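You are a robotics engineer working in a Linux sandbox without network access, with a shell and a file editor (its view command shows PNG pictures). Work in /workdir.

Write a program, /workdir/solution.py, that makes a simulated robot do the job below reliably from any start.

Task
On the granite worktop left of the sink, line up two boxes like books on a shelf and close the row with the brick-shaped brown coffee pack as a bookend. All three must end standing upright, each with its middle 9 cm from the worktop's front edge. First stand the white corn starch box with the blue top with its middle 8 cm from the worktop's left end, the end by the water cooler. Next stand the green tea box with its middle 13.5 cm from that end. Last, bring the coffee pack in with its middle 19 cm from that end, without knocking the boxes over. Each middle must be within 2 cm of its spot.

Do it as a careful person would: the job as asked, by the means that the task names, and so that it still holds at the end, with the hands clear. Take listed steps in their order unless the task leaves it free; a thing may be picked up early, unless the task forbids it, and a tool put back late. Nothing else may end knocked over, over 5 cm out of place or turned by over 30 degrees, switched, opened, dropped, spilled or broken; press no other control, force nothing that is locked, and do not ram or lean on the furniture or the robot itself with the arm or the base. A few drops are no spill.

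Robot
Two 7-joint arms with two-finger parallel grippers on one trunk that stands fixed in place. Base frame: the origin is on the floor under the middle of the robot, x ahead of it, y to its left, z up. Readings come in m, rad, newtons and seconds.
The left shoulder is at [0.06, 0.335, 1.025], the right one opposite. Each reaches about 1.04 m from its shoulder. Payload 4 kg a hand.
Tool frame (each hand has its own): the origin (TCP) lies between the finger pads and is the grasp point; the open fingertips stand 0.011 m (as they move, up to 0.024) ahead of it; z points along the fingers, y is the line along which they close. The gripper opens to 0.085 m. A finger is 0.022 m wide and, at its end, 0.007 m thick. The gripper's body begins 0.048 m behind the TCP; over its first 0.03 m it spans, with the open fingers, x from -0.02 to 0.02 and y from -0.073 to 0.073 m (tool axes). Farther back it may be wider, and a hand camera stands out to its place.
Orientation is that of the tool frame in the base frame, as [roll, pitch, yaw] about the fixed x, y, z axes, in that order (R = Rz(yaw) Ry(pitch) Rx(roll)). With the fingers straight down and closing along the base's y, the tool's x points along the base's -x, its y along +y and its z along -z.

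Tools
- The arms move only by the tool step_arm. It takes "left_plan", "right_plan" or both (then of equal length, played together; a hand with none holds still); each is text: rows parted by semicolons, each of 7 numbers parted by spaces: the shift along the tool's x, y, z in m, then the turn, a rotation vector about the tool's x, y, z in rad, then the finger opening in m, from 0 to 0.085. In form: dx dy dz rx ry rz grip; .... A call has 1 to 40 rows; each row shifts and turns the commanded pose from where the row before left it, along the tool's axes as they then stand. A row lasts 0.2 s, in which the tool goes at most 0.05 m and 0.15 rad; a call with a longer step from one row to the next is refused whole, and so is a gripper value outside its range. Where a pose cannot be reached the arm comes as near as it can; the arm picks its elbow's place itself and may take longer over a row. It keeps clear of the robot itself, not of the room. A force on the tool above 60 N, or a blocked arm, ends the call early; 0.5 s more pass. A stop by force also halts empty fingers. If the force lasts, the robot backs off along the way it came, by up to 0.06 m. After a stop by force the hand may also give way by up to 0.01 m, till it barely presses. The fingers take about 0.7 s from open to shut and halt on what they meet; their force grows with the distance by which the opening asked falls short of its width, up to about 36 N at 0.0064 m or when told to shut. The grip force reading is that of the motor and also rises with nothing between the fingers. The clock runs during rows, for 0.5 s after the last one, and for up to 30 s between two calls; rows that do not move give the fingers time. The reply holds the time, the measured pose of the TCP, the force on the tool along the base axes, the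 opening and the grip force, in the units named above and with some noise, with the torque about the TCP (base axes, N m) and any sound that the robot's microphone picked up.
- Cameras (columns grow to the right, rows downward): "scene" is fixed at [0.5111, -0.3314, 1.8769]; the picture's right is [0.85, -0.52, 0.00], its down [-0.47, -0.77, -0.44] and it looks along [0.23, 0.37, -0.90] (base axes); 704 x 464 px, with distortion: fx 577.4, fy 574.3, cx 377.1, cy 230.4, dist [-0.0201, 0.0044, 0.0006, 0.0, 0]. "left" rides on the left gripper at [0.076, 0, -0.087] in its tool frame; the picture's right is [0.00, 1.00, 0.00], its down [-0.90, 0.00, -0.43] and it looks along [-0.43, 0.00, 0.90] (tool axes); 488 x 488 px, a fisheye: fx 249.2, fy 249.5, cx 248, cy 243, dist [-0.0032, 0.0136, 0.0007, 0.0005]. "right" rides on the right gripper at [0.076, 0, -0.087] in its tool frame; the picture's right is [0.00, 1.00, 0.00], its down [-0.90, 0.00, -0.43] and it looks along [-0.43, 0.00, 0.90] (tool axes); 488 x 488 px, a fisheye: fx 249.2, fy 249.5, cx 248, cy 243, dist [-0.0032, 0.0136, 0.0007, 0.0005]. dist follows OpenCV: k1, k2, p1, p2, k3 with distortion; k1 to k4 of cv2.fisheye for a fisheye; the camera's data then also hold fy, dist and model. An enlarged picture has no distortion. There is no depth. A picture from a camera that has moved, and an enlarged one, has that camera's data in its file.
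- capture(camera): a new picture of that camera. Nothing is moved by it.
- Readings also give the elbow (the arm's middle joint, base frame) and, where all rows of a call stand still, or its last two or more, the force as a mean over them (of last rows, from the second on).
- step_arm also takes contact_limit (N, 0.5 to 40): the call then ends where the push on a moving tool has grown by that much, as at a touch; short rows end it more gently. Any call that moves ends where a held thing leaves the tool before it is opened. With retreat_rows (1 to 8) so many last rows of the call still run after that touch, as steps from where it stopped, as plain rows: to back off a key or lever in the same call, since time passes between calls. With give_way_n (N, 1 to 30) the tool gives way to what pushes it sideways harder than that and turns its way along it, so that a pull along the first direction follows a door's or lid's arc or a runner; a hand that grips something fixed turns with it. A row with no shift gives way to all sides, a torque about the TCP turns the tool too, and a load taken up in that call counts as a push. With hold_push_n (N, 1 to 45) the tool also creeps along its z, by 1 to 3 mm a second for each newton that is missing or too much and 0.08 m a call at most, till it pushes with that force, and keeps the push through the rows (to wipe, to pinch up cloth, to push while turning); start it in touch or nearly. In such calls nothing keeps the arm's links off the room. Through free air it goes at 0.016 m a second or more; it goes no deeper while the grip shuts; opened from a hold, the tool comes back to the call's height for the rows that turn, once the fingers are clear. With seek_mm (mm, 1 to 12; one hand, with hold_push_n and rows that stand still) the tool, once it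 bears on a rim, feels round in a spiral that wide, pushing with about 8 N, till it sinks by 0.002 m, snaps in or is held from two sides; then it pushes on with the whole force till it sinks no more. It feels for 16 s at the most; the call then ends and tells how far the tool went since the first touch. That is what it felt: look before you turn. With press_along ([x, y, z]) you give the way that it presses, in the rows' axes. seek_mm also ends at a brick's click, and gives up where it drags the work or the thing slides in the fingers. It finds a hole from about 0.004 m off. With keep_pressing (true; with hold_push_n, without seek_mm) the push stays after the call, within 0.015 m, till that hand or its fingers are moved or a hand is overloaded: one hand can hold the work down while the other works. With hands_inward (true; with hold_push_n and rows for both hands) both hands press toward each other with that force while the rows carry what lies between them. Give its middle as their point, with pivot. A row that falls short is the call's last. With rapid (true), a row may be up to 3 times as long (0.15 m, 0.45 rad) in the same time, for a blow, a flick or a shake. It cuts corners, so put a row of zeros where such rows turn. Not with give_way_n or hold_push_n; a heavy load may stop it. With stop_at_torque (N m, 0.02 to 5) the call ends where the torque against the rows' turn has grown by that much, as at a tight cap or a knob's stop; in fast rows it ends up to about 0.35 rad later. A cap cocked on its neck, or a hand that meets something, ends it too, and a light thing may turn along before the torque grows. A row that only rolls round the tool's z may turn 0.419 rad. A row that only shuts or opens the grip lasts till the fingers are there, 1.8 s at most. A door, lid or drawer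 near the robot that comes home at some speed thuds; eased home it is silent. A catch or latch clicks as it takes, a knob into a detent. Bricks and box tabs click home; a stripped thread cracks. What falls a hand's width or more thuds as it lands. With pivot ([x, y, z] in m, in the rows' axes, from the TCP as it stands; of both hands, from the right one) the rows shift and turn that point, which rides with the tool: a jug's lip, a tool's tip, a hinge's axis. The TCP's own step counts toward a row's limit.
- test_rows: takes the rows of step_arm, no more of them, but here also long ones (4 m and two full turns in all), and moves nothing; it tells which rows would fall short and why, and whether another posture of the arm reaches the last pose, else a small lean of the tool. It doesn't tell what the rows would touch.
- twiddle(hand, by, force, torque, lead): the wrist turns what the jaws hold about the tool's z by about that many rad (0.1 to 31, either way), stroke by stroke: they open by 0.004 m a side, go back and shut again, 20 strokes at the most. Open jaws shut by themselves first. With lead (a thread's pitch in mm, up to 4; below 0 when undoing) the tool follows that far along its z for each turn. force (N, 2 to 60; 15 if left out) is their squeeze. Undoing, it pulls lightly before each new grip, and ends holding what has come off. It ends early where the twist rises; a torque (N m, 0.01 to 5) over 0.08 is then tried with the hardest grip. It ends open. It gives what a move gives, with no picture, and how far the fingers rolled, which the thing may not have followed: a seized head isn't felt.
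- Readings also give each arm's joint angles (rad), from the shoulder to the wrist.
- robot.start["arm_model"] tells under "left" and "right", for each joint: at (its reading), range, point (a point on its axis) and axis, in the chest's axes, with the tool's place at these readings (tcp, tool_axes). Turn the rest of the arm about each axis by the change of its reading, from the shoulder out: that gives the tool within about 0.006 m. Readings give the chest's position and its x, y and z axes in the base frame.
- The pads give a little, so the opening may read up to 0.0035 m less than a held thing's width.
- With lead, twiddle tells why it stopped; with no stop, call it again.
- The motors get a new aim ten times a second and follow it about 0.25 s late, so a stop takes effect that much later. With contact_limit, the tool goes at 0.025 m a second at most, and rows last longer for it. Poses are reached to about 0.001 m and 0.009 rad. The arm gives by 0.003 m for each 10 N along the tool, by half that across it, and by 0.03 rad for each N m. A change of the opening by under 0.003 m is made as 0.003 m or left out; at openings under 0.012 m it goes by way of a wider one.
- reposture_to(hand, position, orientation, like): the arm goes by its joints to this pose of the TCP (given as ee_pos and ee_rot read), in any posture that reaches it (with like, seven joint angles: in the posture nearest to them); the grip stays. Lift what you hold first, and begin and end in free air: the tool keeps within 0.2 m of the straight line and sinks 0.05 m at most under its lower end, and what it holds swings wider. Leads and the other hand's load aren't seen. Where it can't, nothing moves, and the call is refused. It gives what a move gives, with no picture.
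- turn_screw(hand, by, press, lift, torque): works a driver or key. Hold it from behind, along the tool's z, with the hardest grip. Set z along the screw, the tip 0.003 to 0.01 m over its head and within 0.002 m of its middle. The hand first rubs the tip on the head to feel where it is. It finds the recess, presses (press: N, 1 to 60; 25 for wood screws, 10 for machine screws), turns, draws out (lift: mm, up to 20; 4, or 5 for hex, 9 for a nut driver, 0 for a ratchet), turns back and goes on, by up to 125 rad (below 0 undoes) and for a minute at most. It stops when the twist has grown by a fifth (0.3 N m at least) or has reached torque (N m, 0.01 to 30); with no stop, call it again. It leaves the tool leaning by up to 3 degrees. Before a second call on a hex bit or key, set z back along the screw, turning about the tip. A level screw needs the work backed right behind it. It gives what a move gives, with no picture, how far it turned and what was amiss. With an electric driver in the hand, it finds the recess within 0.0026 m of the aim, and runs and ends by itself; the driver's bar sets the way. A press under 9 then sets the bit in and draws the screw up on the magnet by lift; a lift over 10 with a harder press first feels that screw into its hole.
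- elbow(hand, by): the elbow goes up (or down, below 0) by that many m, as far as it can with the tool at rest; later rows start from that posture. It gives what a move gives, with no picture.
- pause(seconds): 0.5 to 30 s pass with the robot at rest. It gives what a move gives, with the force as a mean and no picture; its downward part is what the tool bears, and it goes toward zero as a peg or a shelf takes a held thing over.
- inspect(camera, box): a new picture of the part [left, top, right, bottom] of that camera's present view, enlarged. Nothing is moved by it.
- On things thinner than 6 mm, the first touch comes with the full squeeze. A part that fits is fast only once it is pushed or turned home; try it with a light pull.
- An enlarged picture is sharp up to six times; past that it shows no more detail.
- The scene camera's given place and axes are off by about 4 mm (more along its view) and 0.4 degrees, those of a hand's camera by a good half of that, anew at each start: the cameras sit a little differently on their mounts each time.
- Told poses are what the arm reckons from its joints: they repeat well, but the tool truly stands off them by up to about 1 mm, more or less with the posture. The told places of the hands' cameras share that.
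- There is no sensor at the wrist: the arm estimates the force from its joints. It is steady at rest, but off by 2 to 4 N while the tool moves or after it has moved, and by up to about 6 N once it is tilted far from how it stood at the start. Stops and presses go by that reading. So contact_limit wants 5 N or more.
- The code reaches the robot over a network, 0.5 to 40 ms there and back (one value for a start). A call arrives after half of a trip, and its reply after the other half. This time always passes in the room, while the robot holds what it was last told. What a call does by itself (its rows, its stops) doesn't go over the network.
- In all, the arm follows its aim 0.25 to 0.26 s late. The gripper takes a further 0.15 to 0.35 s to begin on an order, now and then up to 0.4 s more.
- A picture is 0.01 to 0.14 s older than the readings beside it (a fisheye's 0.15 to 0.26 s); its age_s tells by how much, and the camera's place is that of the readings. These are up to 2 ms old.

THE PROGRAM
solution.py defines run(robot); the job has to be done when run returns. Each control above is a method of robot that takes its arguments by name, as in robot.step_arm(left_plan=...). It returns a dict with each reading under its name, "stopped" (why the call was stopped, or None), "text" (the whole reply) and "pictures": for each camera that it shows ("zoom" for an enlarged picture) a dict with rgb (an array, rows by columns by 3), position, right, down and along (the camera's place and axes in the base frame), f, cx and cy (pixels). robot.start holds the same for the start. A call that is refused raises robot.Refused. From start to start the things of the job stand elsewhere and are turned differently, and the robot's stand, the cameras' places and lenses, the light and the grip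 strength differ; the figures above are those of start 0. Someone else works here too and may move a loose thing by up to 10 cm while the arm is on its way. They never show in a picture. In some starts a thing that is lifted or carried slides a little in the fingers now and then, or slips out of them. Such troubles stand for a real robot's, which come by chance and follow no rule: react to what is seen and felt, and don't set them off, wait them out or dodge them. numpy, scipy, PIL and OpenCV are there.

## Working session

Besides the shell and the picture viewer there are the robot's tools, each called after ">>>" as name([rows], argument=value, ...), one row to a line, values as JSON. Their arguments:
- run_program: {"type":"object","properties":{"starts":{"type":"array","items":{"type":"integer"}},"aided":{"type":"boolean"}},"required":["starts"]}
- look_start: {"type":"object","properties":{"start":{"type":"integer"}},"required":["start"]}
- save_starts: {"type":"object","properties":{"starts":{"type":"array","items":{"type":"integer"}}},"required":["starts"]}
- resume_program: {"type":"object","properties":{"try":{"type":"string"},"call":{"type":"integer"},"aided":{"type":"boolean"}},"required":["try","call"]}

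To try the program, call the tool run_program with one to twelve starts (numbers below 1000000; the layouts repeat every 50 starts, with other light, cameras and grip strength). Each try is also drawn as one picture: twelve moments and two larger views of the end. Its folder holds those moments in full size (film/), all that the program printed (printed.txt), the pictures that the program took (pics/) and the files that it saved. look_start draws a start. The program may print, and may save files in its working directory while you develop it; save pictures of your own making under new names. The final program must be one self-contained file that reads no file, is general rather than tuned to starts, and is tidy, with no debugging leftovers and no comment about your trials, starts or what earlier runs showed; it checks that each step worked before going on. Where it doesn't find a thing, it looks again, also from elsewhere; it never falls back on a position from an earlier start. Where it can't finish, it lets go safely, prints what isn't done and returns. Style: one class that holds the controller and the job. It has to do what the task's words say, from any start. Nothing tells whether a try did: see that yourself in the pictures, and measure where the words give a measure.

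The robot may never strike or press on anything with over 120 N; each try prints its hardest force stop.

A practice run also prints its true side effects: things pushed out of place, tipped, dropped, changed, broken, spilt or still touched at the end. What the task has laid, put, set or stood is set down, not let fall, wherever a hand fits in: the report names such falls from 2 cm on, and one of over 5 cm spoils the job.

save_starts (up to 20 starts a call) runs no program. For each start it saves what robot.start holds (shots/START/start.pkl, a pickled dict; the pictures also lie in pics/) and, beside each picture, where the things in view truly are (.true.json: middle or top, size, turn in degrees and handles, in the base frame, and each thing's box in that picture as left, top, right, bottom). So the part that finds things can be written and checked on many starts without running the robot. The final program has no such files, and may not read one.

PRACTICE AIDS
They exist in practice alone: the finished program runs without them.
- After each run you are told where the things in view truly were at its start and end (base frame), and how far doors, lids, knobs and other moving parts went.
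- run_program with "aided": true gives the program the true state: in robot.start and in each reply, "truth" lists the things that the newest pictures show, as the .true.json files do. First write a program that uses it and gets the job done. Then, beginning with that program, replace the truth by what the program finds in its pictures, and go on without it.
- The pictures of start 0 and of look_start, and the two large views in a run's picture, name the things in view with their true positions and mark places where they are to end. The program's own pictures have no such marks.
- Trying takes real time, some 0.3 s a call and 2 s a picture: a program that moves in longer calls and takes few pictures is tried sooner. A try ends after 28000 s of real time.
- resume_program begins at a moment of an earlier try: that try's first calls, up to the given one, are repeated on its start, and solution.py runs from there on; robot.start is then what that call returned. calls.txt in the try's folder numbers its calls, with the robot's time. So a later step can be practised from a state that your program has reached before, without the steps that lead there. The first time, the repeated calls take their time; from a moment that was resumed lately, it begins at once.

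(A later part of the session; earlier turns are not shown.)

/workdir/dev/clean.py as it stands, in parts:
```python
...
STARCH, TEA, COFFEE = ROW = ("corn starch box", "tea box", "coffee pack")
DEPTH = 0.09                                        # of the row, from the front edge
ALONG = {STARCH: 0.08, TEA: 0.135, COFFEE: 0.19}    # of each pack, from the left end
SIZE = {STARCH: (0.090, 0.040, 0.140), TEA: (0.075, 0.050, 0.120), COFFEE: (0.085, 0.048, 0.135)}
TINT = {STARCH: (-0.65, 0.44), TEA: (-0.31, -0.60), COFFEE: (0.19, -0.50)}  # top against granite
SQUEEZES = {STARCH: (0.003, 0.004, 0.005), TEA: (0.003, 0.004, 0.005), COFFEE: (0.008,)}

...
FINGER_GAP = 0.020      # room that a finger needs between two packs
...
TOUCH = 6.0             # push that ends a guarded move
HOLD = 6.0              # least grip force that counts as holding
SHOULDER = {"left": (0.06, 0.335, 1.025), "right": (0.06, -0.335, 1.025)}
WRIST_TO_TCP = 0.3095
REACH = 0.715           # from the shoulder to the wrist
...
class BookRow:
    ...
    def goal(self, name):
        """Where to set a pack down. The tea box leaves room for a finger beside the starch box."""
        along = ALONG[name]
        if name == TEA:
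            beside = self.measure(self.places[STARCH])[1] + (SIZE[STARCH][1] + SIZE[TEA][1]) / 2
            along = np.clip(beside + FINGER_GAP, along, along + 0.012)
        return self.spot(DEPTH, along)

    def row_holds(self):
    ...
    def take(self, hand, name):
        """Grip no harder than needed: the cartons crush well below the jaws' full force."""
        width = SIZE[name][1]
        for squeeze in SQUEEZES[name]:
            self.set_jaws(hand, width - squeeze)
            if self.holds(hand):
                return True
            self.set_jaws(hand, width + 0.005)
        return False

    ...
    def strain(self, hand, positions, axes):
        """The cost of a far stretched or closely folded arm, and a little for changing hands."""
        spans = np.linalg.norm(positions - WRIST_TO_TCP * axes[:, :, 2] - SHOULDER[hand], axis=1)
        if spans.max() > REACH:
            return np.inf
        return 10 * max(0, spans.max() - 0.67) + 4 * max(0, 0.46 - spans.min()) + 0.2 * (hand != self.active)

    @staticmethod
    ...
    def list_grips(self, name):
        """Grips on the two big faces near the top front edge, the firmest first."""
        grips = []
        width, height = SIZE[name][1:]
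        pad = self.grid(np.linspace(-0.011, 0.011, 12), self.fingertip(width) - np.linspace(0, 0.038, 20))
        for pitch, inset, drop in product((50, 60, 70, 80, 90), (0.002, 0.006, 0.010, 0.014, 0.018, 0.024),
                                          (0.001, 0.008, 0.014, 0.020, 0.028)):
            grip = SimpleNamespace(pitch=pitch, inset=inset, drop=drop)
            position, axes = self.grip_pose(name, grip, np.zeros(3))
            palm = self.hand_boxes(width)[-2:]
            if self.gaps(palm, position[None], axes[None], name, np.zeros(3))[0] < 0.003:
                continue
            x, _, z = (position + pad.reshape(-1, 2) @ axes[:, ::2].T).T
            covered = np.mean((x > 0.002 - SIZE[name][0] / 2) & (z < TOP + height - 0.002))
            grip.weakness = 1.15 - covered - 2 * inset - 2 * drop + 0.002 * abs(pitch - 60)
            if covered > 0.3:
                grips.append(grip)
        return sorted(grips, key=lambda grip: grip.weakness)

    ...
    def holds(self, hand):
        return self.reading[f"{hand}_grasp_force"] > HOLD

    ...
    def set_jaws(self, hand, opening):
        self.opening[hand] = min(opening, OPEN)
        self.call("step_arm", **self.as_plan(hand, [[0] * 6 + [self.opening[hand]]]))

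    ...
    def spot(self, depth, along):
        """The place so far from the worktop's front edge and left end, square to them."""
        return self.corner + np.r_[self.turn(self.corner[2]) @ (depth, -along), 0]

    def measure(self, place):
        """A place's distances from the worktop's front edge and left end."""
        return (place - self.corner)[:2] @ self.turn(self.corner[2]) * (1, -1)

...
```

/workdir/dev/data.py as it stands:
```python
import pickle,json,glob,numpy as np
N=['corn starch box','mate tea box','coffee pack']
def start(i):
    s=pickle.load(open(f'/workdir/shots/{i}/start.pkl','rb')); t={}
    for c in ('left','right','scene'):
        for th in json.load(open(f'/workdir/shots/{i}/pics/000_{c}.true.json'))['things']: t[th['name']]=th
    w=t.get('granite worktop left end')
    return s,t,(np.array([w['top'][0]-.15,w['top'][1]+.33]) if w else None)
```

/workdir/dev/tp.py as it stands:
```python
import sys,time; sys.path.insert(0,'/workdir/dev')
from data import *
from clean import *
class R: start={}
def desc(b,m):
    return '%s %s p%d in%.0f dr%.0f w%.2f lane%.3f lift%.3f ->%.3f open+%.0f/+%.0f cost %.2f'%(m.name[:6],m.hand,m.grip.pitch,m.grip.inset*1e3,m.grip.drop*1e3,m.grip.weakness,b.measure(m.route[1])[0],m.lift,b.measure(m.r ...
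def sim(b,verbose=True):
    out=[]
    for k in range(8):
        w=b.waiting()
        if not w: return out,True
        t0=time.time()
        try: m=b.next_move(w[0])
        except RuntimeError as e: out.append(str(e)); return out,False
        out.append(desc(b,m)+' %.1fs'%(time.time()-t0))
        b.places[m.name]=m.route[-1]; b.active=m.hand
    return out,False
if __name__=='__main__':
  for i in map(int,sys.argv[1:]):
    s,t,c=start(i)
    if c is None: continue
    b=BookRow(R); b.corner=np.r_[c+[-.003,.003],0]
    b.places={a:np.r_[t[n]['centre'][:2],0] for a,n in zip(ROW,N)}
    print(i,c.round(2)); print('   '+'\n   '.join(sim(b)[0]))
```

```bash
cd /workdir; cut -c1-220 runs/007_start0/events.txt | tail -32; echo; cut -c1-200 runs/007_start1/events.txt
```

```text
  16.8 #4 repo r [ 0.5797 -0.3898  1.1298] j [-0.147, 0.194, 0.01, 1.464, -0.077, 1.056, 0.187] el [ 0.14 -0.35  1.44] F [-0.2, 0.4, 0.8] w 0.0853 0.1
  17.5 #5 step r [ 0.5798 -0.3897  1.1298] j [-0.147, 0.194, 0.01, 1.464, -0.077, 1.056, 0.187] el [ 0.14 -0.35  1.44] F [-0.3, 0.5, 0.8] w 0.0853 0.1
  19.5 #8 step l [0.6618 0.2467 1.1199] j [0.176, 0.408, -0.017, 1.194, 0.122, 1.122, -0.279] el [0.23 0.31 1.41] F [-0.5, -1.6, -1.5] w 0.0853 0.2
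  19.5 #9 CORNER [0.6788 0.3123 0.0024] {'left': array([ 0.8, -0.2,  3.8]), 'right': array([ 0.4, -0.4,  0.6])}
  22.0 #11 step l [0.5806 0.3896 1.1294] j [-0.162, 0.192, -0.01, 1.468, -0.07, 1.047, 0.173] el [0.14 0.35 1.44] F [-0.8, -0.9, -1.5] w 0.0853 0.2
  23.8 #12 step r [ 0.6382 -0.2861  1.1314] j [0.222, 0.099, 0.108, 1.913, 0.44, 0.192, -0.508] el [ 0.1  -0.33  1.44] F [3.1, -1.5, -1.0] w 0.0853 0.1
  23.8 #13 VIEW right [('coffee', '+2.4 +0.4 +0.5deg')]
  26.5 #15 step r [ 0.7223 -0.0969  1.129 ] j [0.752, 0.429, 0.36, 1.485, 0.606, 0.44, -0.932] el [ 0.19 -0.21  1.41] F [2.4, 0.7, -0.6] w 0.0853 0.1
  26.5 #16 VIEW right [('corn s', '+4.7 +1.5 +0.2deg'), ('tea bo', '+4.0 +1.5 -0.3deg'), ('coffee', '+2.4 +5.7 -4.0deg')]
  28.4 #17 step r [7.3680e-01 1.1000e-03 1.1298e+00] j [0.857, 0.588, 0.356, 1.227, 0.583, 0.611, -0.991] el [ 0.22 -0.16  1.37] F [2.9, -1.4, -2.0] w 0.0853 0.0
  28.4 #18 VIEW right [('corn s', '+2.7 +1.5 -0.4deg'), ('tea bo', '+2.6 +1.5 -0.5deg')]
  28.4 #18 SHIFT corn s right p90 in24 dr28 lane0.090 lift0.012 ->0.080 +16/+16 cost 0.59
  30.7 #19 step r [0.799  0.0046 1.1226] j [1.302, 1.333, 1.592, 1.482, 0.468, -0.19, -1.808] el [0.18 0.06 1.12] F [3.4, -1.2, 2.2] w 0.0565 0.1
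  33.4 #20 step r [8.0080e-01 7.0000e-04 1.0678e+00] j [1.299, 1.487, 1.625, 1.51, 0.337, -0.211, -1.829] el [0.18 0.07 1.05] F [3.7, -1.5, -0.9] w 0.0565 0.1
  33.4 #21 NEAR corn starch box True
  39.6 #22 step r [0.8015 0.0038 1.0118] j [1.299, 1.613, 1.63, 1.511, 0.227, -0.216, -1.848] el [0.18 0.07 1.  ] F [4.0, -2.7, 0.9] w 0.0565 0.0
  39.6 #23 NEAR corn starch box True
  41.6 #25 step r [0.8011 0.0035 1.0121] j [1.299, 1.611, 1.63, 1.513, 0.229, -0.215, -1.847] el [0.18 0.07 1.  ] F [2.3, -3.0, -1.0] w 0.0396 13.3
  41.6 #25 TAKE corn starch box True 0.0396 13.3 asked 0.0370
  42.9 #26 TRUTH corn starch box [0.819, 0.003, 0.97] 0.0 -> [0.817, 0.003, 0.982] 0.0 1
  42.9 #26 step r [0.8001 0.003  1.0236] j [1.302, 1.58, 1.625, 1.52, 0.243, -0.222, -1.831] el [0.18 0.07 1.01] F [3.4, -0.6, -3.6] w 0.0396 12.0
  49.6 #27 TRUTH corn starch box [0.817, 0.003, 0.982] 0.0 -> [0.765, 0.233, 0.983] 0.0 1
  49.6 #27 step r [0.7475 0.2325 1.0249] j [1.339, 1.478, 1.381, 0.836, 0.326, 0.52, -1.723] el [0.17 0.08 1.06] F [3.7, -4.0, -1.7] w 0.0396 12.0
  49.6 #28 HELD {'name': 'corn starch box', 'centre': [0.765, 0.233, 0.983], 'size': [0.09, 0.04, 0.14], 'yaw': 0.0, 'tilt': 1, 'foot_top_z': [0.913, 1.053]} [0.7475 0.2325 1.0249]
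  53.2 #29 TRUTH corn starch box [0.765, 0.233, 0.983] 0.0 -> [0.765, 0.232, 0.97] 0.0 0
  53.2 #29 step r [0.748  0.2322 1.0119] j [1.339, 1.504, 1.391, 0.836, 0.323, 0.52, -1.749] el [0.17 0.08 1.05] F [3.2, -3.0, 2.7] w 0.0396 11.8
  54.7 #30 step r [0.748  0.2321 1.0115] j [1.339, 1.506, 1.391, 0.836, 0.323, 0.522, -1.751] el [0.17 0.08 1.05] F [3.6, -1.9, 0.8] w 0.0562 0.0
  58.0 #31 step r [0.7491 0.2319 1.1194] j [1.312, 1.319, 1.321, 0.782, 0.337, 0.56, -1.557] el [0.17 0.06 1.12] F [3.1, 0.0, -1.6] w 0.0562 0.0
  59.6 #32 step r [0.6516 0.2051 1.1293] j [1.246, 0.908, 0.789, 0.721, 0.131, 0.998, -0.941] el [ 0.17 -0.02  1.28] F [1.6, -1.9, -1.0] w 0.0853 0.1
  59.6 #33 VIEW right [('corn s', '-4.7 -2.2 -0.0deg')]
  68.5 #34 step r [ 0.5781 -0.3907  1.1307] j [0.4, 0.215, 0.714, 1.48, -0.283, 1.093, 0.351] el [ 0.15 -0.3   1.44] F [0.5, 0.9, -1.7] w 0.0853 0.2
  71.2 #35 repo r [ 0.58   -0.3897  1.1299] j [-0.18, 0.195, -0.03, 1.463, -0.068, 1.054, 0.169] el [ 0.14 -0.35  1.44] F [1.8, -1.3, -1.3] w 0.0853 0.1

   7.7 #1 repo l [0.5802 0.3903 1.1305] j [-0.138, 0.195, 0.024, 1.457, -0.084, 1.063, 0.183] el [0.14 0.35 1.44] F [-0.4, 0.0, 0.0] w 0.085 0.0
   8.4 #2 step l [0.58   0.3901 1.1303] j [-0.138, 0.195, 0.023, 1.457, -0.082, 1.063, 0.183] el [0.14 0.35 1.44] F [-0.3, 0.0, -0.1] w 0.085 0.1
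  16.1 #4 repo r [ 0.5797 -0.3904  1.1296] j [-0.15, 0.194, 0.009, 1.466, -0.079, 1.054, 0.187] el [ 0.14 -0.35  1.44] F [1.3, 1.7, -0.8] w 0.085 0.0
  16.9 #5 step r [ 0.5797 -0.3898  1.1305] j [-0.147, 0.192, 0.009, 1.463, -0.073, 1.056, 0.175] el [ 0.14 -0.35  1.44] F [1.2, 0.9, -1.5] w 0.085 0.1
  19.1 #8 step l [0.6638 0.2051 1.1197] j [0.222, 0.429, -0.061, 1.168, 0.159, 1.126, -0.311] el [0.23 0.3  1.41] F [-0.4, 0.4, -1.2] w 0.085 0.0
  19.1 #9 CORNER [ 0.678   0.2635 -0.0028] {'left': array([-1.2,  3. , -0.4]), 'right': array([-2.,  2.,  5.])}
  21.9 #11 step l [0.5811 0.3896 1.1296] j [-0.183, 0.194, -0.035, 1.468, -0.066, 1.045, 0.171] el [0.14 0.35 1.44] F [0.1, 0.9, -0.9] w 0.085 0.0
  24.1 #12 step r [ 0.7298 -0.2313  1.1309] j [0.394, 0.326, 0.227, 1.627, 0.391, 0.269, -0.546] el [ 0.19 -0.28  1.42] F [1.3, 0.8, -0.4] w 0.085 0.0
  24.1 #13 VIEW right [('corn s', '+3.1 -0.9 -0.5deg'), ('tea bo', '+2.9 -0.2 +0.4deg'), ('coffee', '+0.1 -0.8 -0.2deg')]
  26.8 #14 step r [0.7053 0.0065 1.129 ] j [0.965, 0.552, 0.443, 1.304, 0.572, 0.614, -1.025] el [ 0.19 -0.15  1.38] F [1.3, 1.9, -1.5] w 0.085 0.1
  26.8 #15 VIEW right [('corn s', '+1.3 +1.2 -0.1deg'), ('tea bo', '+2.1 +1.3 -0.3deg')]
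  26.8 #15 SHIFT corn s right p90 in24 dr28 lane0.090 lift0.012 ->0.080 +24/+16 cost 0.31
  29.9 #16 step r [0.767  0.0083 1.1198] j [1.381, 1.349, 1.621, 1.578, 0.438, -0.211, -1.798] el [0.15 0.07 1.11] F [0.3, 3.6, -0.6] w 0.0644 0.1
  33.2 #17 step r [0.7663 0.0095 1.0699] j [1.382, 1.471, 1.628, 1.602, 0.339, -0.23, -1.81] el [0.15 0.08 1.06] F [1.8, 3.1, -0.4] w 0.0644 0.0
  33.2 #18 NEAR corn starch box True
  39.6 #19 step r [0.7666 0.0088 1.0124] j [1.382, 1.613, 1.628, 1.611, 0.218, -0.234, -1.833] el [0.15 0.08 1.  ] F [0.4, 4.1, 0.2] w 0.0644 0.1
  39.6 #20 NEAR corn starch box True
  41.8 #22 step r [0.7668 0.0089 1.0127] j [1.381, 1.613, 1.628, 1.609, 0.22, -0.23, -1.833] el [0.15 0.08 1.  ] F [0.8, 3.7, -0.2] w 0.0394 14.0
  41.8 #22 TAKE corn starch box True 0.0394 14.0 asked 0.0370
  42.9 #23 TRUTH corn starch box [0.787, 0.008, 0.97] 0.0 -> [0.788, 0.007, 0.981] 0.0 0
  42.9 #23 step r [0.7674 0.0078 1.0239] j [1.379, 1.58, 1.625, 1.611, 0.236, -0.236, -1.817] el [0.15 0.08 1.01] F [1.0, 4.1, -4.4] w 0.0394 14.5
  47.9 #24 TRUTH corn starch box [0.788, 0.007, 0.981] 0.0 -> [0.768, 0.183, 0.977] 0.0 0
  47.9 #24 step r [0.7472 0.183  1.0232] j [1.403, 1.496, 1.454, 1.084, 0.326, 0.337, -1.782] el [0.14 0.08 1.05] F [1.0, 2.6, -3.5] w 0.0394 14.8
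  47.9 #25 HELD {'name': 'corn starch box', 'centre': [0.768, 0.183, 0.977], 'size': [0.09, 0.04, 0.14], 'yaw': 0.0, 'tilt': 0, 'foot_top_z': [0.907, 1.047]} [0.7472 0.183  1.0232]
  51.0 #26 TRUTH corn starch box [0.768, 0.183, 0.977] 0.0 -> [0.768, 0.183, 0.97] 0.0 0
  51.0 #26 step r [0.7469 0.183  1.0162] j [1.403, 1.511, 1.461, 1.084, 0.319, 0.337, -1.796] el [0.14 0.08 1.04] F [0.3, 2.4, -0.6] w 0.0394 14.5
  51.0 #26 STOP held stopped in row 13 (right hand): the force on the tool changed by as much as was asked; the commanded pose now  [0.3, 2.4, -0.6] 0.0394 14.5
  52.7 #27 step r [0.7469 0.1828 1.0161] j [1.403, 1.515, 1.464, 1.084, 0.318, 0.337, -1.799] el [0.14 0.08 1.04] F [1.4, 3.5, 4.2] w 0.0394 14.8
  54.7 #28 step r [0.7469 0.1829 1.0159] j [1.403, 1.515, 1.464, 1.084, 0.318, 0.337, -1.799] el [0.14 0.08 1.04] F [1.0, 3.1, -0.7] w 0.0562 0.2
  58.0 #29 step r [0.7476 0.1839 1.1149] j [1.388, 1.319, 1.405, 1.045, 0.354, 0.368, -1.627] el [0.14 0.07 1.12] F [0.5, 4.1, -1.9] w 0.0562 0.1
  59.8 #30 step r [0.6835 0.1826 1.1308] j [1.161, 0.901, 0.717, 0.7, 0.162, 0.981, -0.915] el [ 0.2  -0.03  1.28] F [2.1, 2.2, -2.1] w 0.0846 0.1
  59.8 #31 VIEW right [('corn s', '+0.2 -0.0 -0.1deg')]
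  65.3 #32 step r [ 0.7849 -0.0966  1.1293] j [0.761, 0.583, 0.545, 1.272, 0.143, 0.459, -0.534] el [ 0.23 -0.17  1.37] F [1.0, 1.8, -0.5] w 0.0846 0.0
  65.3 #33 VIEW right [('tea bo', '+0.7 +0.8 +0.2deg'), ('coffee', '-0.2 +2.2 -0.5deg')]
  65.3 #33 SHIFT tea bo right p60 in18 dr20 lane0.090 lift0.012 ->0.220 +24/+16 cost 0.38
  69.4 #34 step r [ 0.8492 -0.0992  1.1216] j [0.675, 0.709, 0.529, 1.154, 0.124, 0.356, -0.532] el [ 0.28 -0.16  1.34] F [1.5, 2.1, -1.5] w 0.0741 0.0
  72.9 #35 step r [ 0.8493 -0.0978  1.0499] j [0.719, 0.789, 0.592, 1.271, 0.119, 0.19, -0.597] el [ 0.29 -0.14  1.32] F [1.9, 1.5, -0.7] w 0.0741 0.0
  72.9 #36 NEAR tea box True
  78.5 #37 step r [ 0.8497 -0.0987  1.0009] j [0.738, 0.857, 0.623, 1.335, 0.094, 0.075, -0.634] el [ 0.3  -0.12  1.3 ] F [1.7, 1.6, 0.2] w 0.0741 0.0
  78.5 #38 NEAR tea box True
  81.1 #40 step r [ 0.8502 -0.0978  1.0011] j [0.74, 0.859, 0.627, 1.332, 0.093, 0.077, -0.634] el [ 0.3  -0.12  1.3 ] F [1.3, 1.3, 0.1] w 0.0491 12.3
  81.1 #40 TAKE tea box True 0.0491 12.3 asked 0.0470
  82.3 #41 TRUTH tea box [0.869, -0.098, 0.96] 0.0 -> [0.867, -0.1, 0.97] 1.0 1
  82.3 #41 step r [ 0.8489 -0.0995  1.0116] j [0.714, 0.831, 0.588, 1.323, 0.106, 0.103, -0.611] el [ 0.3  -0.13  1.31] F [2.0, 2.3, -2.5] w 0.0491 12.0
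  88.9 #42 TRUTH tea box [0.867, -0.1, 0.97] 1.0 -> [0.768, 0.044, 0.96] -1.0 0
  88.9 #42 step r [0.7478 0.0439 1.0118] j [1.204, 0.929, 0.963, 1.368, -0.065, 0.25, -0.789] el [ 0.19 -0.02  1.27] F [0.1, 0.6, -0.2] w 0.0491 11.9
  88.9 #43 HELD {'name': 'mate tea box', 'centre': [0.768, 0.044, 0.96], 'size': [0.075, 0.05, 0.12], 'yaw': -1.0, 'tilt': 0, 'foot_top_z': [0.9, 1.02]} [0.7478 0.0439 1.0118]
  90.8 #44 step r [0.7478 0.0433 1.0119] j [1.204, 0.929, 0.963, 1.374, -0.063, 0.246, -0.787] el [ 0.19 -0.02  1.27] F [0.9, 1.1, -1.2] w 0.0491 11.8
  90.8 #44 STOP held stopped in row 6 (right hand): the force on the tool changed by as much as was asked; the commanded pose now l [0.9, 1.1, -1.2] 0.0491 11.8
  92.6 #45 step r [0.7478 0.0436 1.012 ] j [1.206, 0.93, 0.965, 1.368, -0.061, 0.251, -0.785] el [ 0.19 -0.02  1.27] F [0.7, 1.1, -0.4] w 0.0491 11.9
  92.6 #45 STOP held stopped in row 7 (right hand): the force on the tool changed by as much as was asked; the commanded pose now l [0.7, 1.1, -0.4] 0.0491 11.9
  93.8 #46 step r [0.7478 0.0436 1.012 ] j [1.206, 0.93, 0.965, 1.368, -0.061, 0.251, -0.785] el [ 0.19 -0.02  1.27] F [0.9, 1.3, -1.6] w 0.0659 0.1
  97.1 #47 step r [0.748  0.0436 1.1201] j [1.176, 0.789, 0.951, 1.201, -0.021, 0.483, -0.698] el [ 0.18 -0.05  1.32] F [1.8, 2.1, -2.6] w 0.0659 0.1
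  98.5 #48 step r [0.6822 0.044  1.1296] j [1.299, 0.677, 0.974, 1.293, 0.01, 0.588, -0.698] el [ 0.14 -0.07  1.35] F [2.2, 1.7, -0.6] w 0.085 0.1
  98.5 #49 VIEW right [('corn s', '-0.4 +0.4 -0.0deg'), ('tea bo', '-0.2 +1.8 -0.4deg')]
  98.5 #49 SHIFT tea bo right p90 in2 dr28 lane0.090 lift0.012 ->0.145 +24/+5 cost 1.67
 100.9 #50 step r [0.7325 0.0446 1.1198] j [1.475, 1.276, 1.529, 1.567, -0.133, -0.075, -1.143] el [0.11 0.07 1.14] F [-0.1, 4.2, -1.3] w 0.0745 0.1
 104.2 #51 step r [0.7323 0.0441 1.0492] j [1.475, 1.447, 1.527, 1.611, -0.239, -0.136, -1.204] el [0.11 0.08 1.07] F [1.1, 4.2, 0.1] w 0.0745 0.0
 104.2 #52 NEAR tea box True
 110.6 #53 step r [0.733  0.0438 0.9914] j [1.475, 1.592, 1.532, 1.6, -0.337, -0.12, -1.253] el [0.11 0.09 1.01] F [1.3, 4.9, 0.9] w 0.0745 0.1
 110.6 #54 NEAR tea box True
 112.6 #56 step r [0.7329 0.0437 0.9916] j [1.475, 1.59, 1.532, 1.6, -0.337, -0.122, -1.253] el [0.11 0.09 1.01] F [0.9, 4.8, 0.7] w 0.0491 14.0
 112.6 #56 TAKE tea box True 0.0491 14.0 asked 0.0470
 113.9 #57 TRUTH tea box [0.768, 0.043, 0.96] 0.0 -> [0.767, 0.044, 0.973] 0.0 0
 113.9 #57 step r [0.7315 0.0448 1.0045] j [1.477, 1.557, 1.529, 1.611, -0.318, -0.136, -1.236] el [0.11 0.09 1.02] F [1.8, 4.5, -3.8] w 0.0491 13.9
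 116.5 #58 TRUTH tea box [0.767, 0.044, 0.973] 0.0 -> [0.767, 0.118, 0.971] 0.0 0
 116.5 #58 step r [0.732  0.1188 1.0026] j [1.48, 1.621, 1.62, 1.375, -0.367, 0.119, -1.258] el [0.11 0.09 1.  ] F [0.6, 2.5, -2.4] w 0.0491 13.9
 116.5 #59 HELD {'name': 'mate tea box', 'centre': [0.767, 0.118, 0.971], 'size': [0.075, 0.05, 0.12], 'yaw': 0.0, 'tilt': 0, 'foot_top_z': [0.911, 1.031]} [0.732  0.1188 1.0026]
 119.7 #60 TRUTH tea box [0.767, 0.118, 0.971] 0.0 -> [0.768, 0.118, 0.96] 0.0 0
 119.7 #60 step r [0.7323 0.1188 0.9917] j [1.48, 1.649, 1.625, 1.372, -0.38, 0.122, -1.274] el [0.11 0.09 0.99] F [0.7, 3.4, 1.5] w 0.0491 13.8
 120.8 #61 step r [0.7324 0.1191 0.9904] j [1.48, 1.651, 1.625, 1.372, -0.38, 0.122, -1.276] el [0.11 0.09 0.98] F [1.3, 3.5, -0.5] w 0.0558 0.0
 124.8 #62 step r [0.7326 0.1196 1.1201] j [1.475, 1.365, 1.593, 1.339, -0.269, 0.148, -1.1] el [0.11 0.08 1.11] F [0.6, 3.8, -2.2] w 0.0558 0.1
 126.3 #63 step r [0.6821 0.1186 1.1285] j [1.311, 0.836, 1.054, 1.038, -0.148, 0.768, -0.696] el [ 0.15 -0.03  1.3 ] F [2.2, 2.3, -1.7] w 0.085 0.2
 126.3 #64 VIEW right [('corn s', '-2.8 -0.9 -0.4deg'), ('tea bo', '-3.4 +0.5 -0.6deg')]
 131.0 #65 step r [ 0.73   -0.2297  1.1321] j [0.689, 0.36, 0.63, 1.632, -0.15, 0.262, -0.082] el [ 0.18 -0.24  1.42] F [1.2, 2.2, -0.4] w 0.085 0.0
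 131.0 #66 VIEW right [('coffee', '-1.7 +1.1 -0.5deg')]
 131.0 #66 SHIFT coffee right p60 in18 dr20 lane0.090 lift0.012 ->0.240 +24/+16 cost 0.54
 134.0 #67 step r [ 0.7898 -0.2327  1.119 ] j [0.534, 0.48, 0.494, 1.548, -0.204, 0.129, -0.033] el [ 0.23 -0.23  1.4 ] F [1.0, 1.3, -1.8] w 0.0725 0.1
 136.7 #68 step r [ 0.7905 -0.2315  1.0651] j [0.482, 0.536, 0.412, 1.635, -0.213, -0.028, -0.033] el [ 0.25 -0.23  1.38] F [1.2, 2.4, -0.1] w 0.0725 0.0
 136.7 #69 NEAR coffee pack True
 142.5 #70 step r [ 0.7894 -0.231   1.0156] j [0.442, 0.6, 0.351, 1.702, -0.208, -0.164, -0.047] el [ 0.28 -0.23  1.37] F [1.7, 1.7, 0.6] w 0.0725 0.1
 142.5 #71 NEAR coffee pack True
 145.2 #73 step r [ 0.7885 -0.2315  1.0161] j [0.457, 0.6, 0.368, 1.702, -0.213, -0.157, -0.042] el [ 0.28 -0.23  1.37] F [2.8, 1.6, -0.1] w 0.0472 41.8
 145.2 #73 TAKE coffee pack True 0.0472 41.8 asked 0.0400
 146.5 #74 TRUTH coffee pack [0.816, -0.232, 0.968] 0.0 -> [0.817, -0.232, 0.978] 0.0 0
 146.5 #74 step r [ 0.7898 -0.2314  1.0268] j [0.456, 0.586, 0.37, 1.688, -0.213, -0.131, -0.04] el [ 0.27 -0.23  1.37] F [0.5, 1.7, -5.5] w 0.0472 42.4
 153.4 #75 TRUTH coffee pack [0.817, -0.232, 0.978] 0.0 -> [0.771, 0.022, 0.968] 0.0 0
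 153.4 #75 step r [0.7418 0.0222 1.0291] j [1.274, 0.955, 1.164, 1.428, -0.688, 0.291, -0.215] el [ 0.17 -0.    1.26] F [2.0, -2.5, 1.8] w 0.0468 38.9
 153.4 #76 HELD {'name': 'coffee pack', 'centre': [0.771, 0.022, 0.968], 'size': [0.085, 0.048, 0.135], 'yaw': 0.0, 'tilt': 0, 'foot_top_z': [0.9, 1.035]} [0.7418 0.0222 1.0291]
 155.4 #77 step r [0.742  0.0223 1.029 ] j [1.272, 0.951, 1.159, 1.429, -0.686, 0.284, -0.215] el [ 0.17 -0.    1.26] F [2.4, -1.0, -0.2] w 0.0468 38.6
 155.4 #77 STOP held stopped in row 7 (right hand): the force on the tool changed by as much as was asked; the commanded pose now l [2.4, -1.0, -0.2] 0.0468 38.6
 157.0 #78 step r [0.7421 0.0228 1.0291] j [1.272, 0.953, 1.159, 1.428, -0.686, 0.286, -0.218] el [ 0.17 -0.    1.26] F [2.9, 0.3, -0.2] w 0.0468 38.7
 157.0 #78 STOP held stopped in row 5 (right hand): the force on the tool changed by as much as was asked; the commanded pose now l [2.9, 0.3, -0.2] 0.0468 38.7
 158.4 #79 step r [0.7421 0.0228 1.0289] j [1.272, 0.953, 1.159, 1.428, -0.686, 0.286, -0.218] el [ 0.17 -0.    1.26] F [1.9, 0.6, -1.3] w 0.0644 0.0
 162.1 #80 step r [0.7409 0.023  1.1208] j [1.285, 0.869, 1.269, 1.286, -0.6, 0.497, -0.255] el [ 0.16 -0.02  1.29] F [1.2, 1.7, -0.6] w 0.0644 0.0
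 164.0 #81 step r [0.683  0.0229 1.1294] j [1.414, 0.805, 1.353, 1.358, -0.567, 0.614, -0.26] el [ 0.12 -0.03  1.31] F [2.0, 2.1, -0.9] w 0.085 0.1
 164.0 #82 VIEW right [('corn s', '-0.1 -1.9 +0.2deg'), ('tea bo', '+0.1 -0.5 -1.0deg'), ('coffee', '-1.6 -0.6 -1.1deg')]
 164.0 #82 SHIFT coffee right p90 in10 dr1 lane0.090 lift0.005 ->0.190 +24/+16 cost 2.15
 166.4 #83 step r [0.7376 0.0234 1.1197] j [1.443, 1.18, 1.403, 1.606, -0.752, -0.18, -0.419] el [0.12 0.06 1.18] F [1.2, 4.0, -2.1] w 0.0725 0.0
 169.1 #84 step r [0.7377 0.0226 1.0653] j [1.433, 1.271, 1.353, 1.635, -0.801, -0.25, -0.463] el [0.13 0.07 1.14] F [0.6, 4.4, 0.3] w 0.0725 0.0
 169.1 #85 NEAR coffee pack True
 172.9 #86 step r [0.7375 0.0227 1.0327] j [1.422, 1.318, 1.311, 1.649, -0.819, -0.304, -0.489] el [0.13 0.07 1.12] F [1.5, 4.2, 0.9] w 0.0725 0.1
 172.9 #87 NEAR coffee pack True
 175.3 #89 step r [0.7373 0.0232 1.0332] j [1.422, 1.318, 1.311, 1.649, -0.817, -0.304, -0.489] el [0.13 0.07 1.12] F [1.3, 4.6, 0.8] w 0.0468 41.7
 175.3 #89 TAKE coffee pack True 0.0468 41.7 asked 0.0400
 176.3 #90 TRUTH coffee pack [0.772, 0.023, 0.968] 0.0 -> [0.773, 0.022, 0.973] -1.0 0
 176.3 #90 step r [0.7378 0.0231 1.038 ] j [1.428, 1.328, 1.333, 1.641, -0.841, -0.281, -0.483] el [0.13 0.07 1.12] F [1.1, 3.6, -3.4] w 0.0468 41.4
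 180.6 #91 TRUTH tea box [0.768, 0.118, 0.96] 0.0 -> [0.767, 0.128, 0.96] 0.0 0
 180.6 #91 TRUTH coffee pack [0.773, 0.022, 0.973] -1.0 -> [0.77, 0.073, 0.974] 0.0 0
 180.6 #91 step r [0.7352 0.073  1.0395] j [1.471, 1.45, 1.492, 1.52, -0.991, -0.079, -0.457] el [0.11 0.08 1.07] F [1.3, 4.4, -5.1] w 0.0468 41.9
 180.6 #92 HELD {'name': 'coffee pack', 'centre': [0.77, 0.073, 0.974], 'size': [0.085, 0.048, 0.135], 'yaw': 0.0, 'tilt': 0, 'foot_top_z': [0.906, 1.042]} [0.7352 0.073  1.0395]
 182.8 #93 TRUTH coffee pack [0.77, 0.073, 0.974] 0.0 -> [0.77, 0.074, 0.968] 0.0 0
 182.8 #93 step r [0.7355 0.0736 1.0331] j [1.471, 1.468, 1.494, 1.518, -1.0, -0.08, -0.464] el [0.11 0.09 1.06] F [0.5, 3.6, -0.3] w 0.0468 41.8
 183.9 #94 step r [0.7352 0.0728 1.0316] j [1.471, 1.468, 1.489, 1.522, -0.998, -0.086, -0.464] el [0.11 0.09 1.06] F [0.4, 4.0, -0.9] w 0.0644 0.0
 186.8 #95 step r [0.7352 0.0723 1.1206] j [1.473, 1.3, 1.534, 1.489, -0.908, -0.014, -0.393] el [0.11 0.07 1.13] F [1.5, 4.3, -1.7] w 0.0644 0.0
 188.4 #96 step r [0.6824 0.0734 1.1298] j [1.419, 0.935, 1.47, 1.206, -0.703, 0.766, -0.293] el [0.12 0.01 1.27] F [2.4, 1.1, -1.6] w 0.085 0.0
 188.4 #97 VIEW right [('corn s', '-1.9 -0.4 -0.2deg'), ('tea bo', '-1.9 -0.4 +0.3deg'), ('coffee', '-4.6 +1.2 -1.4deg')]
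 189.9 #98 step r [0.6833 0.1274 1.1294] j [1.375, 1.023, 1.497, 0.993, -0.698, 0.908, -0.435] el [0.14 0.02 1.24] F [2.4, 0.9, -1.2] w 0.085 0.0
 189.9 #99 VIEW right [('corn s', '+0.5 -1.2 -0.4deg'), ('tea bo', '+1.2 -1.1 +0.2deg'), ('coffee', '-1.1 +0.5 -1.4deg')]
 193.8 #100 step r [ 0.5823 -0.3898  1.1305] j [0.738, 0.365, 1.307, 1.48, -0.599, 1.206, 0.607] el [ 0.18 -0.23  1.42] F [0.8, 1.1, 0.7] w 0.085 0.0
 198.0 #101 repo r [ 0.5807 -0.3902  1.1304] j [-0.178, 0.197, -0.024, 1.456, -0.073, 1.061, 0.178] el [ 0.14 -0.35  1.44] F [0.2, -1.1, -1.2] w 0.085 0.0
```

```bash
cd /workdir/dev && python - <<'E'
s=open('clean.py').read()
def rep(a,b):
    global s
    assert s.count(a)==1,(a,s.count(a))
    s=s.replace(a,b)
rep('''SQUEEZES = {STARCH: (0.003, 0.004, 0.005), TEA: (0.003, 0.004, 0.005), COFFEE: (0.008,)}''',
'''SQUEEZE = {STARCH: 0.0025, TEA: 0.0025, COFFEE: 0.0045}     # by which the jaws first close under the width''')
rep('''HOLD = 6.0              # least grip force that counts as holding''','''FIRM = 7.0              # least grip force to lift with''')
rep('''        for squeeze in SQUEEZES[name]:
            self.set_jaws(hand, width - squeeze)
            if self.holds(hand):
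                return True''','''        for more in (0, 0.001, 0.002):
            self.set_jaws(hand, width - SQUEEZE[name] - more)
            if self.reading[f"{hand}_grasp_force"] > FIRM:
                return True''')
rep('''self.reading[f"{hand}_grasp_force"] > HOLD''','''self.reading[f"{hand}_grasp_force"] > FIRM / 3''')
rep('''        along = ALONG[name]
        if name == TEA:
            beside = self.measure(self.places[STARCH])[1] + (SIZE[STARCH][1] + SIZE[TEA][1]) / 2
            along = np.clip(beside + FINGER_GAP, along, along + 0.012)
        return self.spot(DEPTH, along)
''','''        if name != TEA:
            return self.spot(DEPTH, ALONG[name])
        depth, along = self.measure(self.places[STARCH])
        along += (SIZE[STARCH][1] + SIZE[TEA][1]) / 2 + FINGER_GAP
        return self.spot(np.clip(depth, DEPTH - 0.003, DEPTH), np.clip(along, ALONG[TEA], ALONG[TEA] + 0.011))
''')
rep('''(0.002, 0.006, 0.010, 0.014, 0.018, 0.024)''','''np.arange(-0.006, 0.025, 0.003)''')
rep('''        spans = np.linalg.norm(positions - WRIST_TO_TCP * axes[:, :, 2] - SHOULDER[hand], axis=1)
        if spans.max() > REACH:
            return np.inf
        return 10 * max(0, spans.max() - 0.67) + 4 * max(0, 0.46 - spans.min()) + 0.2 * (hand != self.active)
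''','''        wrists = positions - WRIST_TO_TCP * axes[:, :, 2] - SHOULDER[hand]
        spans = np.linalg.norm(wrists, axis=1)
        across = (-np.sign(SHOULDER[hand][1]) * wrists[:, 1]).max()
        if spans.max() > REACH:
            return np.inf
        return (10 * max(0, spans.max() - 0.67) + 2 * max(0, 0.46 - spans.min())
                + 4 * max(0, across - 0.36) + 0.15 * (hand != self.active))
''')
rep('''"""The cost of a far stretched or closely folded arm, and a little for changing hands."""''','''"""The cost of an arm stretched, folded or across the body, and a little for changing hands."""''')
open('clean.py','w').write(s)
E
cat clean.py tail.py > ../solution.py; python tp.py 0 3 9 12
```

```text
0 [0.68 0.31]
   corn s left p60 in18 dr20 w0.09 lane0.090 lift0.012 ->0.080 open+16/+16 cost 0.38 0.0s
   tea bo left p70 in21 dr20 w0.09 lane0.090 lift0.012 ->0.220 open+24/+16 cost 0.58 4.4s
   tea bo left p90 in0 dr28 w0.65 lane0.090 lift0.012 ->0.145 open+24/+5 cost 1.75 0.2s
   coffee right p50 in18 dr20 w0.12 lane0.090 lift0.012 ->0.260 open+24/+16 cost 0.88 2.9s
   coffee left p90 in15 dr1 w0.80 lane0.090 lift0.005 ->0.190 open+24/+16 cost 2.38 0.1s
3 [0.63 0.26]
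   corn s left p50 in18 dr20 w0.11 lane0.090 lift0.012 ->0.080 open+24/+16 cost 0.39 0.0s
   tea bo right p60 in18 dr20 w0.11 lane0.090 lift0.012 ->0.220 open+24/+16 cost 0.57 4.3s
   tea bo left p90 in0 dr28 w0.65 lane0.090 lift0.012 ->0.145 open+24/+5 cost 1.93 0.2s
   coffee right p50 in18 dr20 w0.12 lane0.090 lift0.012 ->0.240 open+24/+10 cost 0.86 2.6s
   coffee right p90 in15 dr1 w0.80 lane0.090 lift0.005 ->0.190 open+24/+16 cost 2.21 0.1s
9 [0.73 0.21]
   corn s left p70 in21 dr20 w0.09 lane0.090 lift0.012 ->0.080 open+24/+16 cost 0.63 0.0s
   tea bo right p50 in18 dr20 w0.13 lane0.090 lift0.012 ->0.220 open+24/+16 cost 0.83 4.2s
   tea bo left p90 in0 dr28 w0.65 lane0.090 lift0.012 ->0.145 open+24/+5 cost 1.77 0.2s
   coffee right p70 in21 dr20 w0.09 lane0.090 lift0.012 ->0.240 open+24/+10 cost 0.77 2.4s
   coffee right p90 in15 dr1 w0.80 lane0.090 lift0.005 ->0.190 open+24/+16 cost 2.01 0.1s
12 [0.63 0.31]
   corn s left p50 in18 dr20 w0.11 lane0.090 lift0.012 ->0.080 open+24/+16 cost 0.43 0.0s
   tea bo left p80 in21 dr28 w0.09 lane0.090 lift0.012 ->0.220 open+24/+16 cost 0.91 5.3s
   tea bo left p90 in0 dr28 w0.65 lane0.090 lift0.012 ->0.145 open+24/+5 cost 1.83 0.2s
   coffee right p50 in18 dr20 w0.12 lane0.090 lift0.012 ->0.260 open+24/+16 cost 0.90 2.8s
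   coffee left p90 in15 dr1 w0.80 lane0.090 lift0.005 ->0.190 open+24/+16 cost 2.46 0.1s
```

>>> run_program(starts=[0,2,3,4,5,6], aided=true)

```text
start 0: the program ran to its end; ended at 255 s after 147 calls; force stops 0; side effects: none; picture: runs/008_start0/film.png
truly, at the start (base frame, m): corn starch box middle [0.818, 0.001, 0.97], turned 0.0 degrees; granite worktop left end top [0.83, -0.02, 0.9], turned -90.0 degrees; mate tea box middle [0.806, -0.094, 0.96], turned 0.0 degrees; coffee pack middle [0.724, -0.283, 0.967], turned 0.0 degrees
truly, at the end (base frame, m): corn starch box middle [0.766, 0.234, 0.97], turned 1.0 degrees; granite worktop left end top [0.83, -0.02, 0.9], turned -90.0 degrees; mate tea box middle [0.769, 0.181, 0.96], turned 1.0 degrees; coffee pack middle [0.772, 0.126, 0.967], turned 1.0 degrees
truly, parts that move: sandwich toaster switch turns from -10 (shut) to 10 (open) degrees: -10 at the start, -10 to -10 on the way, -10 at the end; sandwich toaster lid turns from 0 (shut) to 96 (open) degrees: -0 at the start, -0 to -0 on the way, -0 at the end; sink cabinet second drawer slides from 0 (shut) to 360 (open) mm: 0 at the start, 0 to 0 on the way, 0 at the end; sink cabinet top drawer slides from 0 (shut) to 360 (open) mm: 0 at the start, 0 to 0 on the way, 0 at the end
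  61.2 #34 OUT OF REACH left 1 left hand would fall short: row 1 (row 1: joint 7 at its end (1 is at the shoulder); short by 0.069 m and 0.0 rad; another posture of the arm reaches the last pose)
 217.8 #97 NEAR coffee pack False
All three stand on their spots.
corL7 teaL10 teaL10 cofR17 cofL cofL20 t=255

start 2: the program ran to its end; ended at 243 s after 126 calls; force stops 0; side effects: none; picture: runs/008_start2/film.png
truly, at the start (base frame, m): corn starch box middle [0.737, -0.13, 0.97], turned 0.0 degrees; granite worktop left end top [0.83, -0.12, 0.9], turned -90.0 degrees; mate tea box middle [0.872, -0.198, 0.96], turned 0.0 degrees; coffee pack middle [0.837, -0.275, 0.967], turned 0.0 degrees
truly, at the end (base frame, m): corn starch box middle [0.768, 0.134, 0.97], turned 0.0 degrees; granite worktop left end top [0.83, -0.12, 0.9], turned -90.0 degrees; mate tea box middle [0.766, 0.068, 0.96], turned 1.0 degrees; coffee pack middle [0.773, -0.025, 0.967], turned 1.0 degrees
truly, parts that move: sandwich toaster switch turns from -10 (shut) to 10 (open) degrees: -10 at the start, -10 to -10 on the way, -10 at the end; sandwich toaster lid turns from 0 (shut) to 96 (open) degrees: -0 at the start, -0 to -0 on the way, -0 at the end; sink cabinet second drawer slides from 0 (shut) to 360 (open) mm: 0 at the start, 0 to 0 on the way, 0 at the end
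  51.1 #28 STOP held stopped in row 13 (right hand): the force on the tool changed by as much as was asked; the commanded pose now  [-1.1, 2.4, 0.1] 0.0395 8.5
  53.1 #29 STOP held stopped in row 8 (right hand): the force on the tool changed by as much as was asked; the commanded pose now l [-1.3, 2.0, 0.2] 0.0395 9.4
Stopped: there is no safe way to move the tea box
Not done: tea box, coffee pack.
corR8 cofR12 teaR10 teaR9 cofR12 t=243

start 3: the program ran to its end; ended at 549 s after 385 calls; force stops 0; side effects: none; picture: runs/008_start3/film.png
truly, at the start (base frame, m): corn starch box middle [0.771, 0.0, 0.97], turned 0.0 degrees; granite worktop left end top [0.78, -0.07, 0.9], turned -90.0 degrees; mate tea box middle [0.755, -0.118, 0.96], turned 0.0 degrees; coffee pack middle [0.758, -0.285, 0.967], turned 0.0 degrees
truly, at the end (base frame, m): corn starch box middle [0.72, 0.186, 0.97], turned 0.0 degrees; granite worktop left end top [0.78, -0.07, 0.9], turned -90.0 degrees; mate tea box middle [0.722, 0.13, 0.96], turned 1.0 degrees; coffee pack middle [0.72, 0.076, 0.967], turned 1.0 degrees; white saucer middle [0.88, 0.15, 0.91], turned -90.0 degrees
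truly, parts that move: sandwich toaster switch turns from -10 (shut) to 10 (open) degrees: -10 at the start, -10 to -10 on the way, -10 at the end; sandwich toaster lid turns from 0 (shut) to 96 (open) degrees: -0 at the start, -0 to -0 on the way, -0 at the end; sink cabinet second drawer slides from 0 (shut) to 360 (open) mm: 0 at the start, 0 to 0 on the way, 0 at the end
 200.7 #94 NEAR coffee pack False
 214.3 #102 NEAR coffee pack False
 228.0 #110 NEAR coffee pack False
 241.4 #118 NEAR coffee pack False
 254.7 #126 NEAR coffee pack False
 268.0 #134 NEAR coffee pack False
 283.1 #142 NEAR coffee pack False
 297.7 #150 NEAR coffee pack False
 312.4 #158 NEAR coffee pack False
 327.4 #166 NEAR coffee pack False
 342.4 #174 NEAR coffee pack False
 355.7 #182 NEAR coffee pack False
 369.3 #190 NEAR coffee pack False
 382.6 #198 NEAR coffee pack False
 396.1 #206 NEAR coffee pack False
 409.4 #214 NEAR coffee pack False
 422.6 #222 NEAR coffee pack False
 437.3 #230 NEAR coffee pack False
 452.1 #238 NEAR coffee pack False
 466.9 #246 NEAR coffee pack False
 481.6 #254 NEAR coffee pack False
 496.1 #262 NEAR coffee pack False
 511.0 #270 NEAR coffee pack False
All three stand on their spots.
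corL11 teaR7 teaL7 cofR22 cofR cofR cofR cofR cofR cofR cofR cofR cofR cofR cofR cofR cofR cofR cofR cofR cofR cofR cofR cofR cofR cofR cofR cofR25 t=549

start 4: the program ran to its end; ended at 258 s after 143 calls; force stops 0; side effects: none; picture: runs/008_start4/film.png
truly, at the start (base frame, m): corn starch box middle [0.786, -0.012, 0.97], turned 0.0 degrees; granite worktop left end top [0.78, -0.07, 0.9], turned -90.0 degrees; mate tea box middle [0.844, -0.137, 0.96], turned 0.0 degrees; coffee pack middle [0.849, -0.318, 0.967], turned 0.0 degrees
truly, at the end (base frame, m): corn starch box middle [0.719, 0.184, 0.97], turned 0.0 degrees; granite worktop left end top [0.78, -0.07, 0.9], turned -90.0 degrees; mate tea box middle [0.713, 0.117, 0.96], turned 0.0 degrees; coffee pack middle [0.709, 0.027, 0.967], turned 1.0 degrees; white saucer middle [0.88, 0.15, 0.91], turned -90.0 degrees
truly, parts that move: sandwich toaster switch turns from -10 (shut) to 10 (open) degrees: -10 at the start, -10 to -10 on the way, -10 at the end; sandwich toaster lid turns from 0 (shut) to 96 (open) degrees: -0 at the start, -0 to -0 on the way, -0 at the end; sink cabinet second drawer slides from 0 (shut) to 360 (open) mm: 0 at the start, 0 to 0 on the way, 0 at the end
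  53.9 #32 STOP held stopped in row 6 (left hand): the force on the tool changed by as much as was asked; the commanded pose now li [0.2, -1.5, -1.6] 0.0392 10.5
  55.8 #33 STOP held stopped in row 7 (left hand): the force on the tool changed by as much as was asked; the commanded pose now li [0.5, -1.2, -2.1] 0.0392 10.9
  99.3 #51 STOP held stopped in row 7 (right hand): the force on the tool changed by as much as was asked; the commanded pose now l [0.5, -0.2, 2.5] 0.0497 6.2
 101.1 #52 STOP held stopped in row 7 (right hand): the force on the tool changed by as much as was asked; the commanded pose now l [1.1, 0.1, 2.0] 0.0497 6.4
 168.6 #92 STOP held stopped in row 13 (left hand): the force on the tool changed by as much as was asked; the commanded pose now l [3.0, -3.0, -0.7] 0.0491 9.2
 170.3 #93 STOP held stopped in row 6 (left hand): the force on the tool changed by as much as was asked; the commanded pose now li [2.4, -2.2, -0.2] 0.0491 9.8
 218.9 #113 STOP held stopped in row 8 (right hand): the force on the tool changed by as much as was asked; the commanded pose now l [0.3, -0.2, 2.9] 0.0475 15.2
 220.7 #114 STOP held stopped in row 6 (right hand): the force on the tool changed by as much as was asked; the commanded pose now l [-0.2, 0.6, 2.8] 0.0475 15.6
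Stopped: there is no safe way to move the tea box
Not done: tea box, coffee pack.
corL9 teaR13 corL9 teaL9 cofR23 t=258

start 5: the program ran to its end; ended at 265 s after 147 calls; force stops 0; side effects: none; picture: runs/008_start5/film.png
truly, at the start (base frame, m): corn starch box middle [0.799, 0.028, 0.97], turned 0.0 degrees; granite worktop left end top [0.83, -0.02, 0.9], turned -90.0 degrees; mate tea box middle [0.799, -0.072, 0.96], turned 0.0 degrees; coffee pack middle [0.912, -0.179, 0.967], turned 0.0 degrees
truly, at the end (base frame, m): corn starch box middle [0.768, 0.233, 0.97], turned 0.0 degrees; granite worktop left end top [0.83, -0.02, 0.9], turned -90.0 degrees; mate tea box middle [0.772, 0.169, 0.96], turned 0.0 degrees; coffee pack middle [0.77, 0.12, 0.967], turned 0.0 degrees
truly, parts that move: sandwich toaster switch turns from -10 (shut) to 10 (open) degrees: -10 at the start, -10 to -10 on the way, -10 at the end; sandwich toaster lid turns from 0 (shut) to 96 (open) degrees: -0 at the start, -0 to -0 on the way, -0 at the end; sink cabinet top drawer slides from 0 (shut) to 360 (open) mm: 0 at the start, 0 to 0 on the way, 0 at the end; sink cabinet second drawer slides from 0 (shut) to 360 (open) mm: 0 at the start, 0 to 0 on the way, 0 at the end
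  62.2 #34 OUT OF REACH left 1 left hand would fall short: row 1 (row 1: joint 7 at its end (1 is at the shoulder); short by 0.035 m and 0.017 rad; another posture of the arm reaches the last pose)
 224.3 #96 NEAR coffee pack False
 249.9 #110 STOP held stopped in row 9 (left hand): the force on the tool changed by as much as was asked; the commanded pose now li [1.5, -1.7, 2.2] 0.0473 22.8
 252.0 #111 STOP held stopped in row 8 (left hand): the force on the tool changed by as much as was asked; the commanded pose now li [1.4, -1.3, 2.4] 0.0473 22.4
All three stand on their spots.
corL8 teaL8 teaL10 cofR17 cofL cofL20 t=265

start 6: the program ran to its end; ended at 197 s after 107 calls; force stops 0; side effects: none; picture: runs/008_start6/film.png
truly, at the start (base frame, m): corn starch box middle [0.778, 0.066, 0.97], turned 0.0 degrees; granite worktop left end top [0.88, -0.02, 0.9], turned -90.0 degrees; mate tea box middle [0.778, -0.073, 0.96], turned 0.0 degrees; coffee pack middle [0.877, -0.134, 0.967], turned 0.0 degrees
truly, at the end (base frame, m): corn starch box middle [0.818, 0.232, 0.97], turned 0.0 degrees; granite worktop left end top [0.88, -0.02, 0.9], turned -90.0 degrees; mate tea box middle [0.814, 0.166, 0.96], turned 0.0 degrees; coffee pack middle [0.877, -0.134, 0.967], turned 0.0 degrees
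truly, parts that move: sandwich toaster switch turns from -10 (shut) to 10 (open) degrees: -10 at the start, -10 to -10 on the way, -10 at the end; sandwich toaster lid turns from 0 (shut) to 96 (open) degrees: -0 at the start, -0 to -0 on the way, -0 at the end; sink cabinet top drawer slides from 0 (shut) to 360 (open) mm: 0 at the start, 0 to 0 on the way, 0 at the end; sink cabinet second drawer slides from 0 (shut) to 360 (open) mm: 0 at the start, 0 to 0 on the way, 0 at the end
  55.1 #27 STOP held stopped in row 16 (left hand): the force on the tool changed by as much as was asked; the commanded pose now l [-1.5, -0.5, -0.4] 0.0395 6.4
  60.7 #31 OUT OF REACH left 1 left hand would fall short: row 1 (row 1: joint 7 at its end (1 is at the shoulder); short by 0.032 m and 0.0 rad; another posture of the arm reaches the last pose)
 139.3 #65 STOP held stopped in row 8 (left hand): the force on the tool changed by as much as was asked; the commanded pose now li [-2.9, -0.1, -0.4] 0.0496 9.1
 141.2 #66 STOP held stopped in row 7 (left hand): the force on the tool changed by as much as was asked; the commanded pose now li [-1.2, 0.5, -0.1] 0.0492 9.0
 179.9 #83 STOP held stopped in row 8 (left hand): the force on the tool changed by as much as was asked; the commanded pose now li [0.2, 1.2, -2.4] 0.0496 6.9
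 181.7 #84 STOP held stopped in row 7 (left hand): the force on the tool changed by as much as was asked; the commanded pose now li [-0.6, 1.6, -2.3] 0.0496 6.7
Stopped: there is no safe way to move the coffee pack
Not done: coffee pack.
corL7 teaL8 teaL8 teaL7 t=197
```

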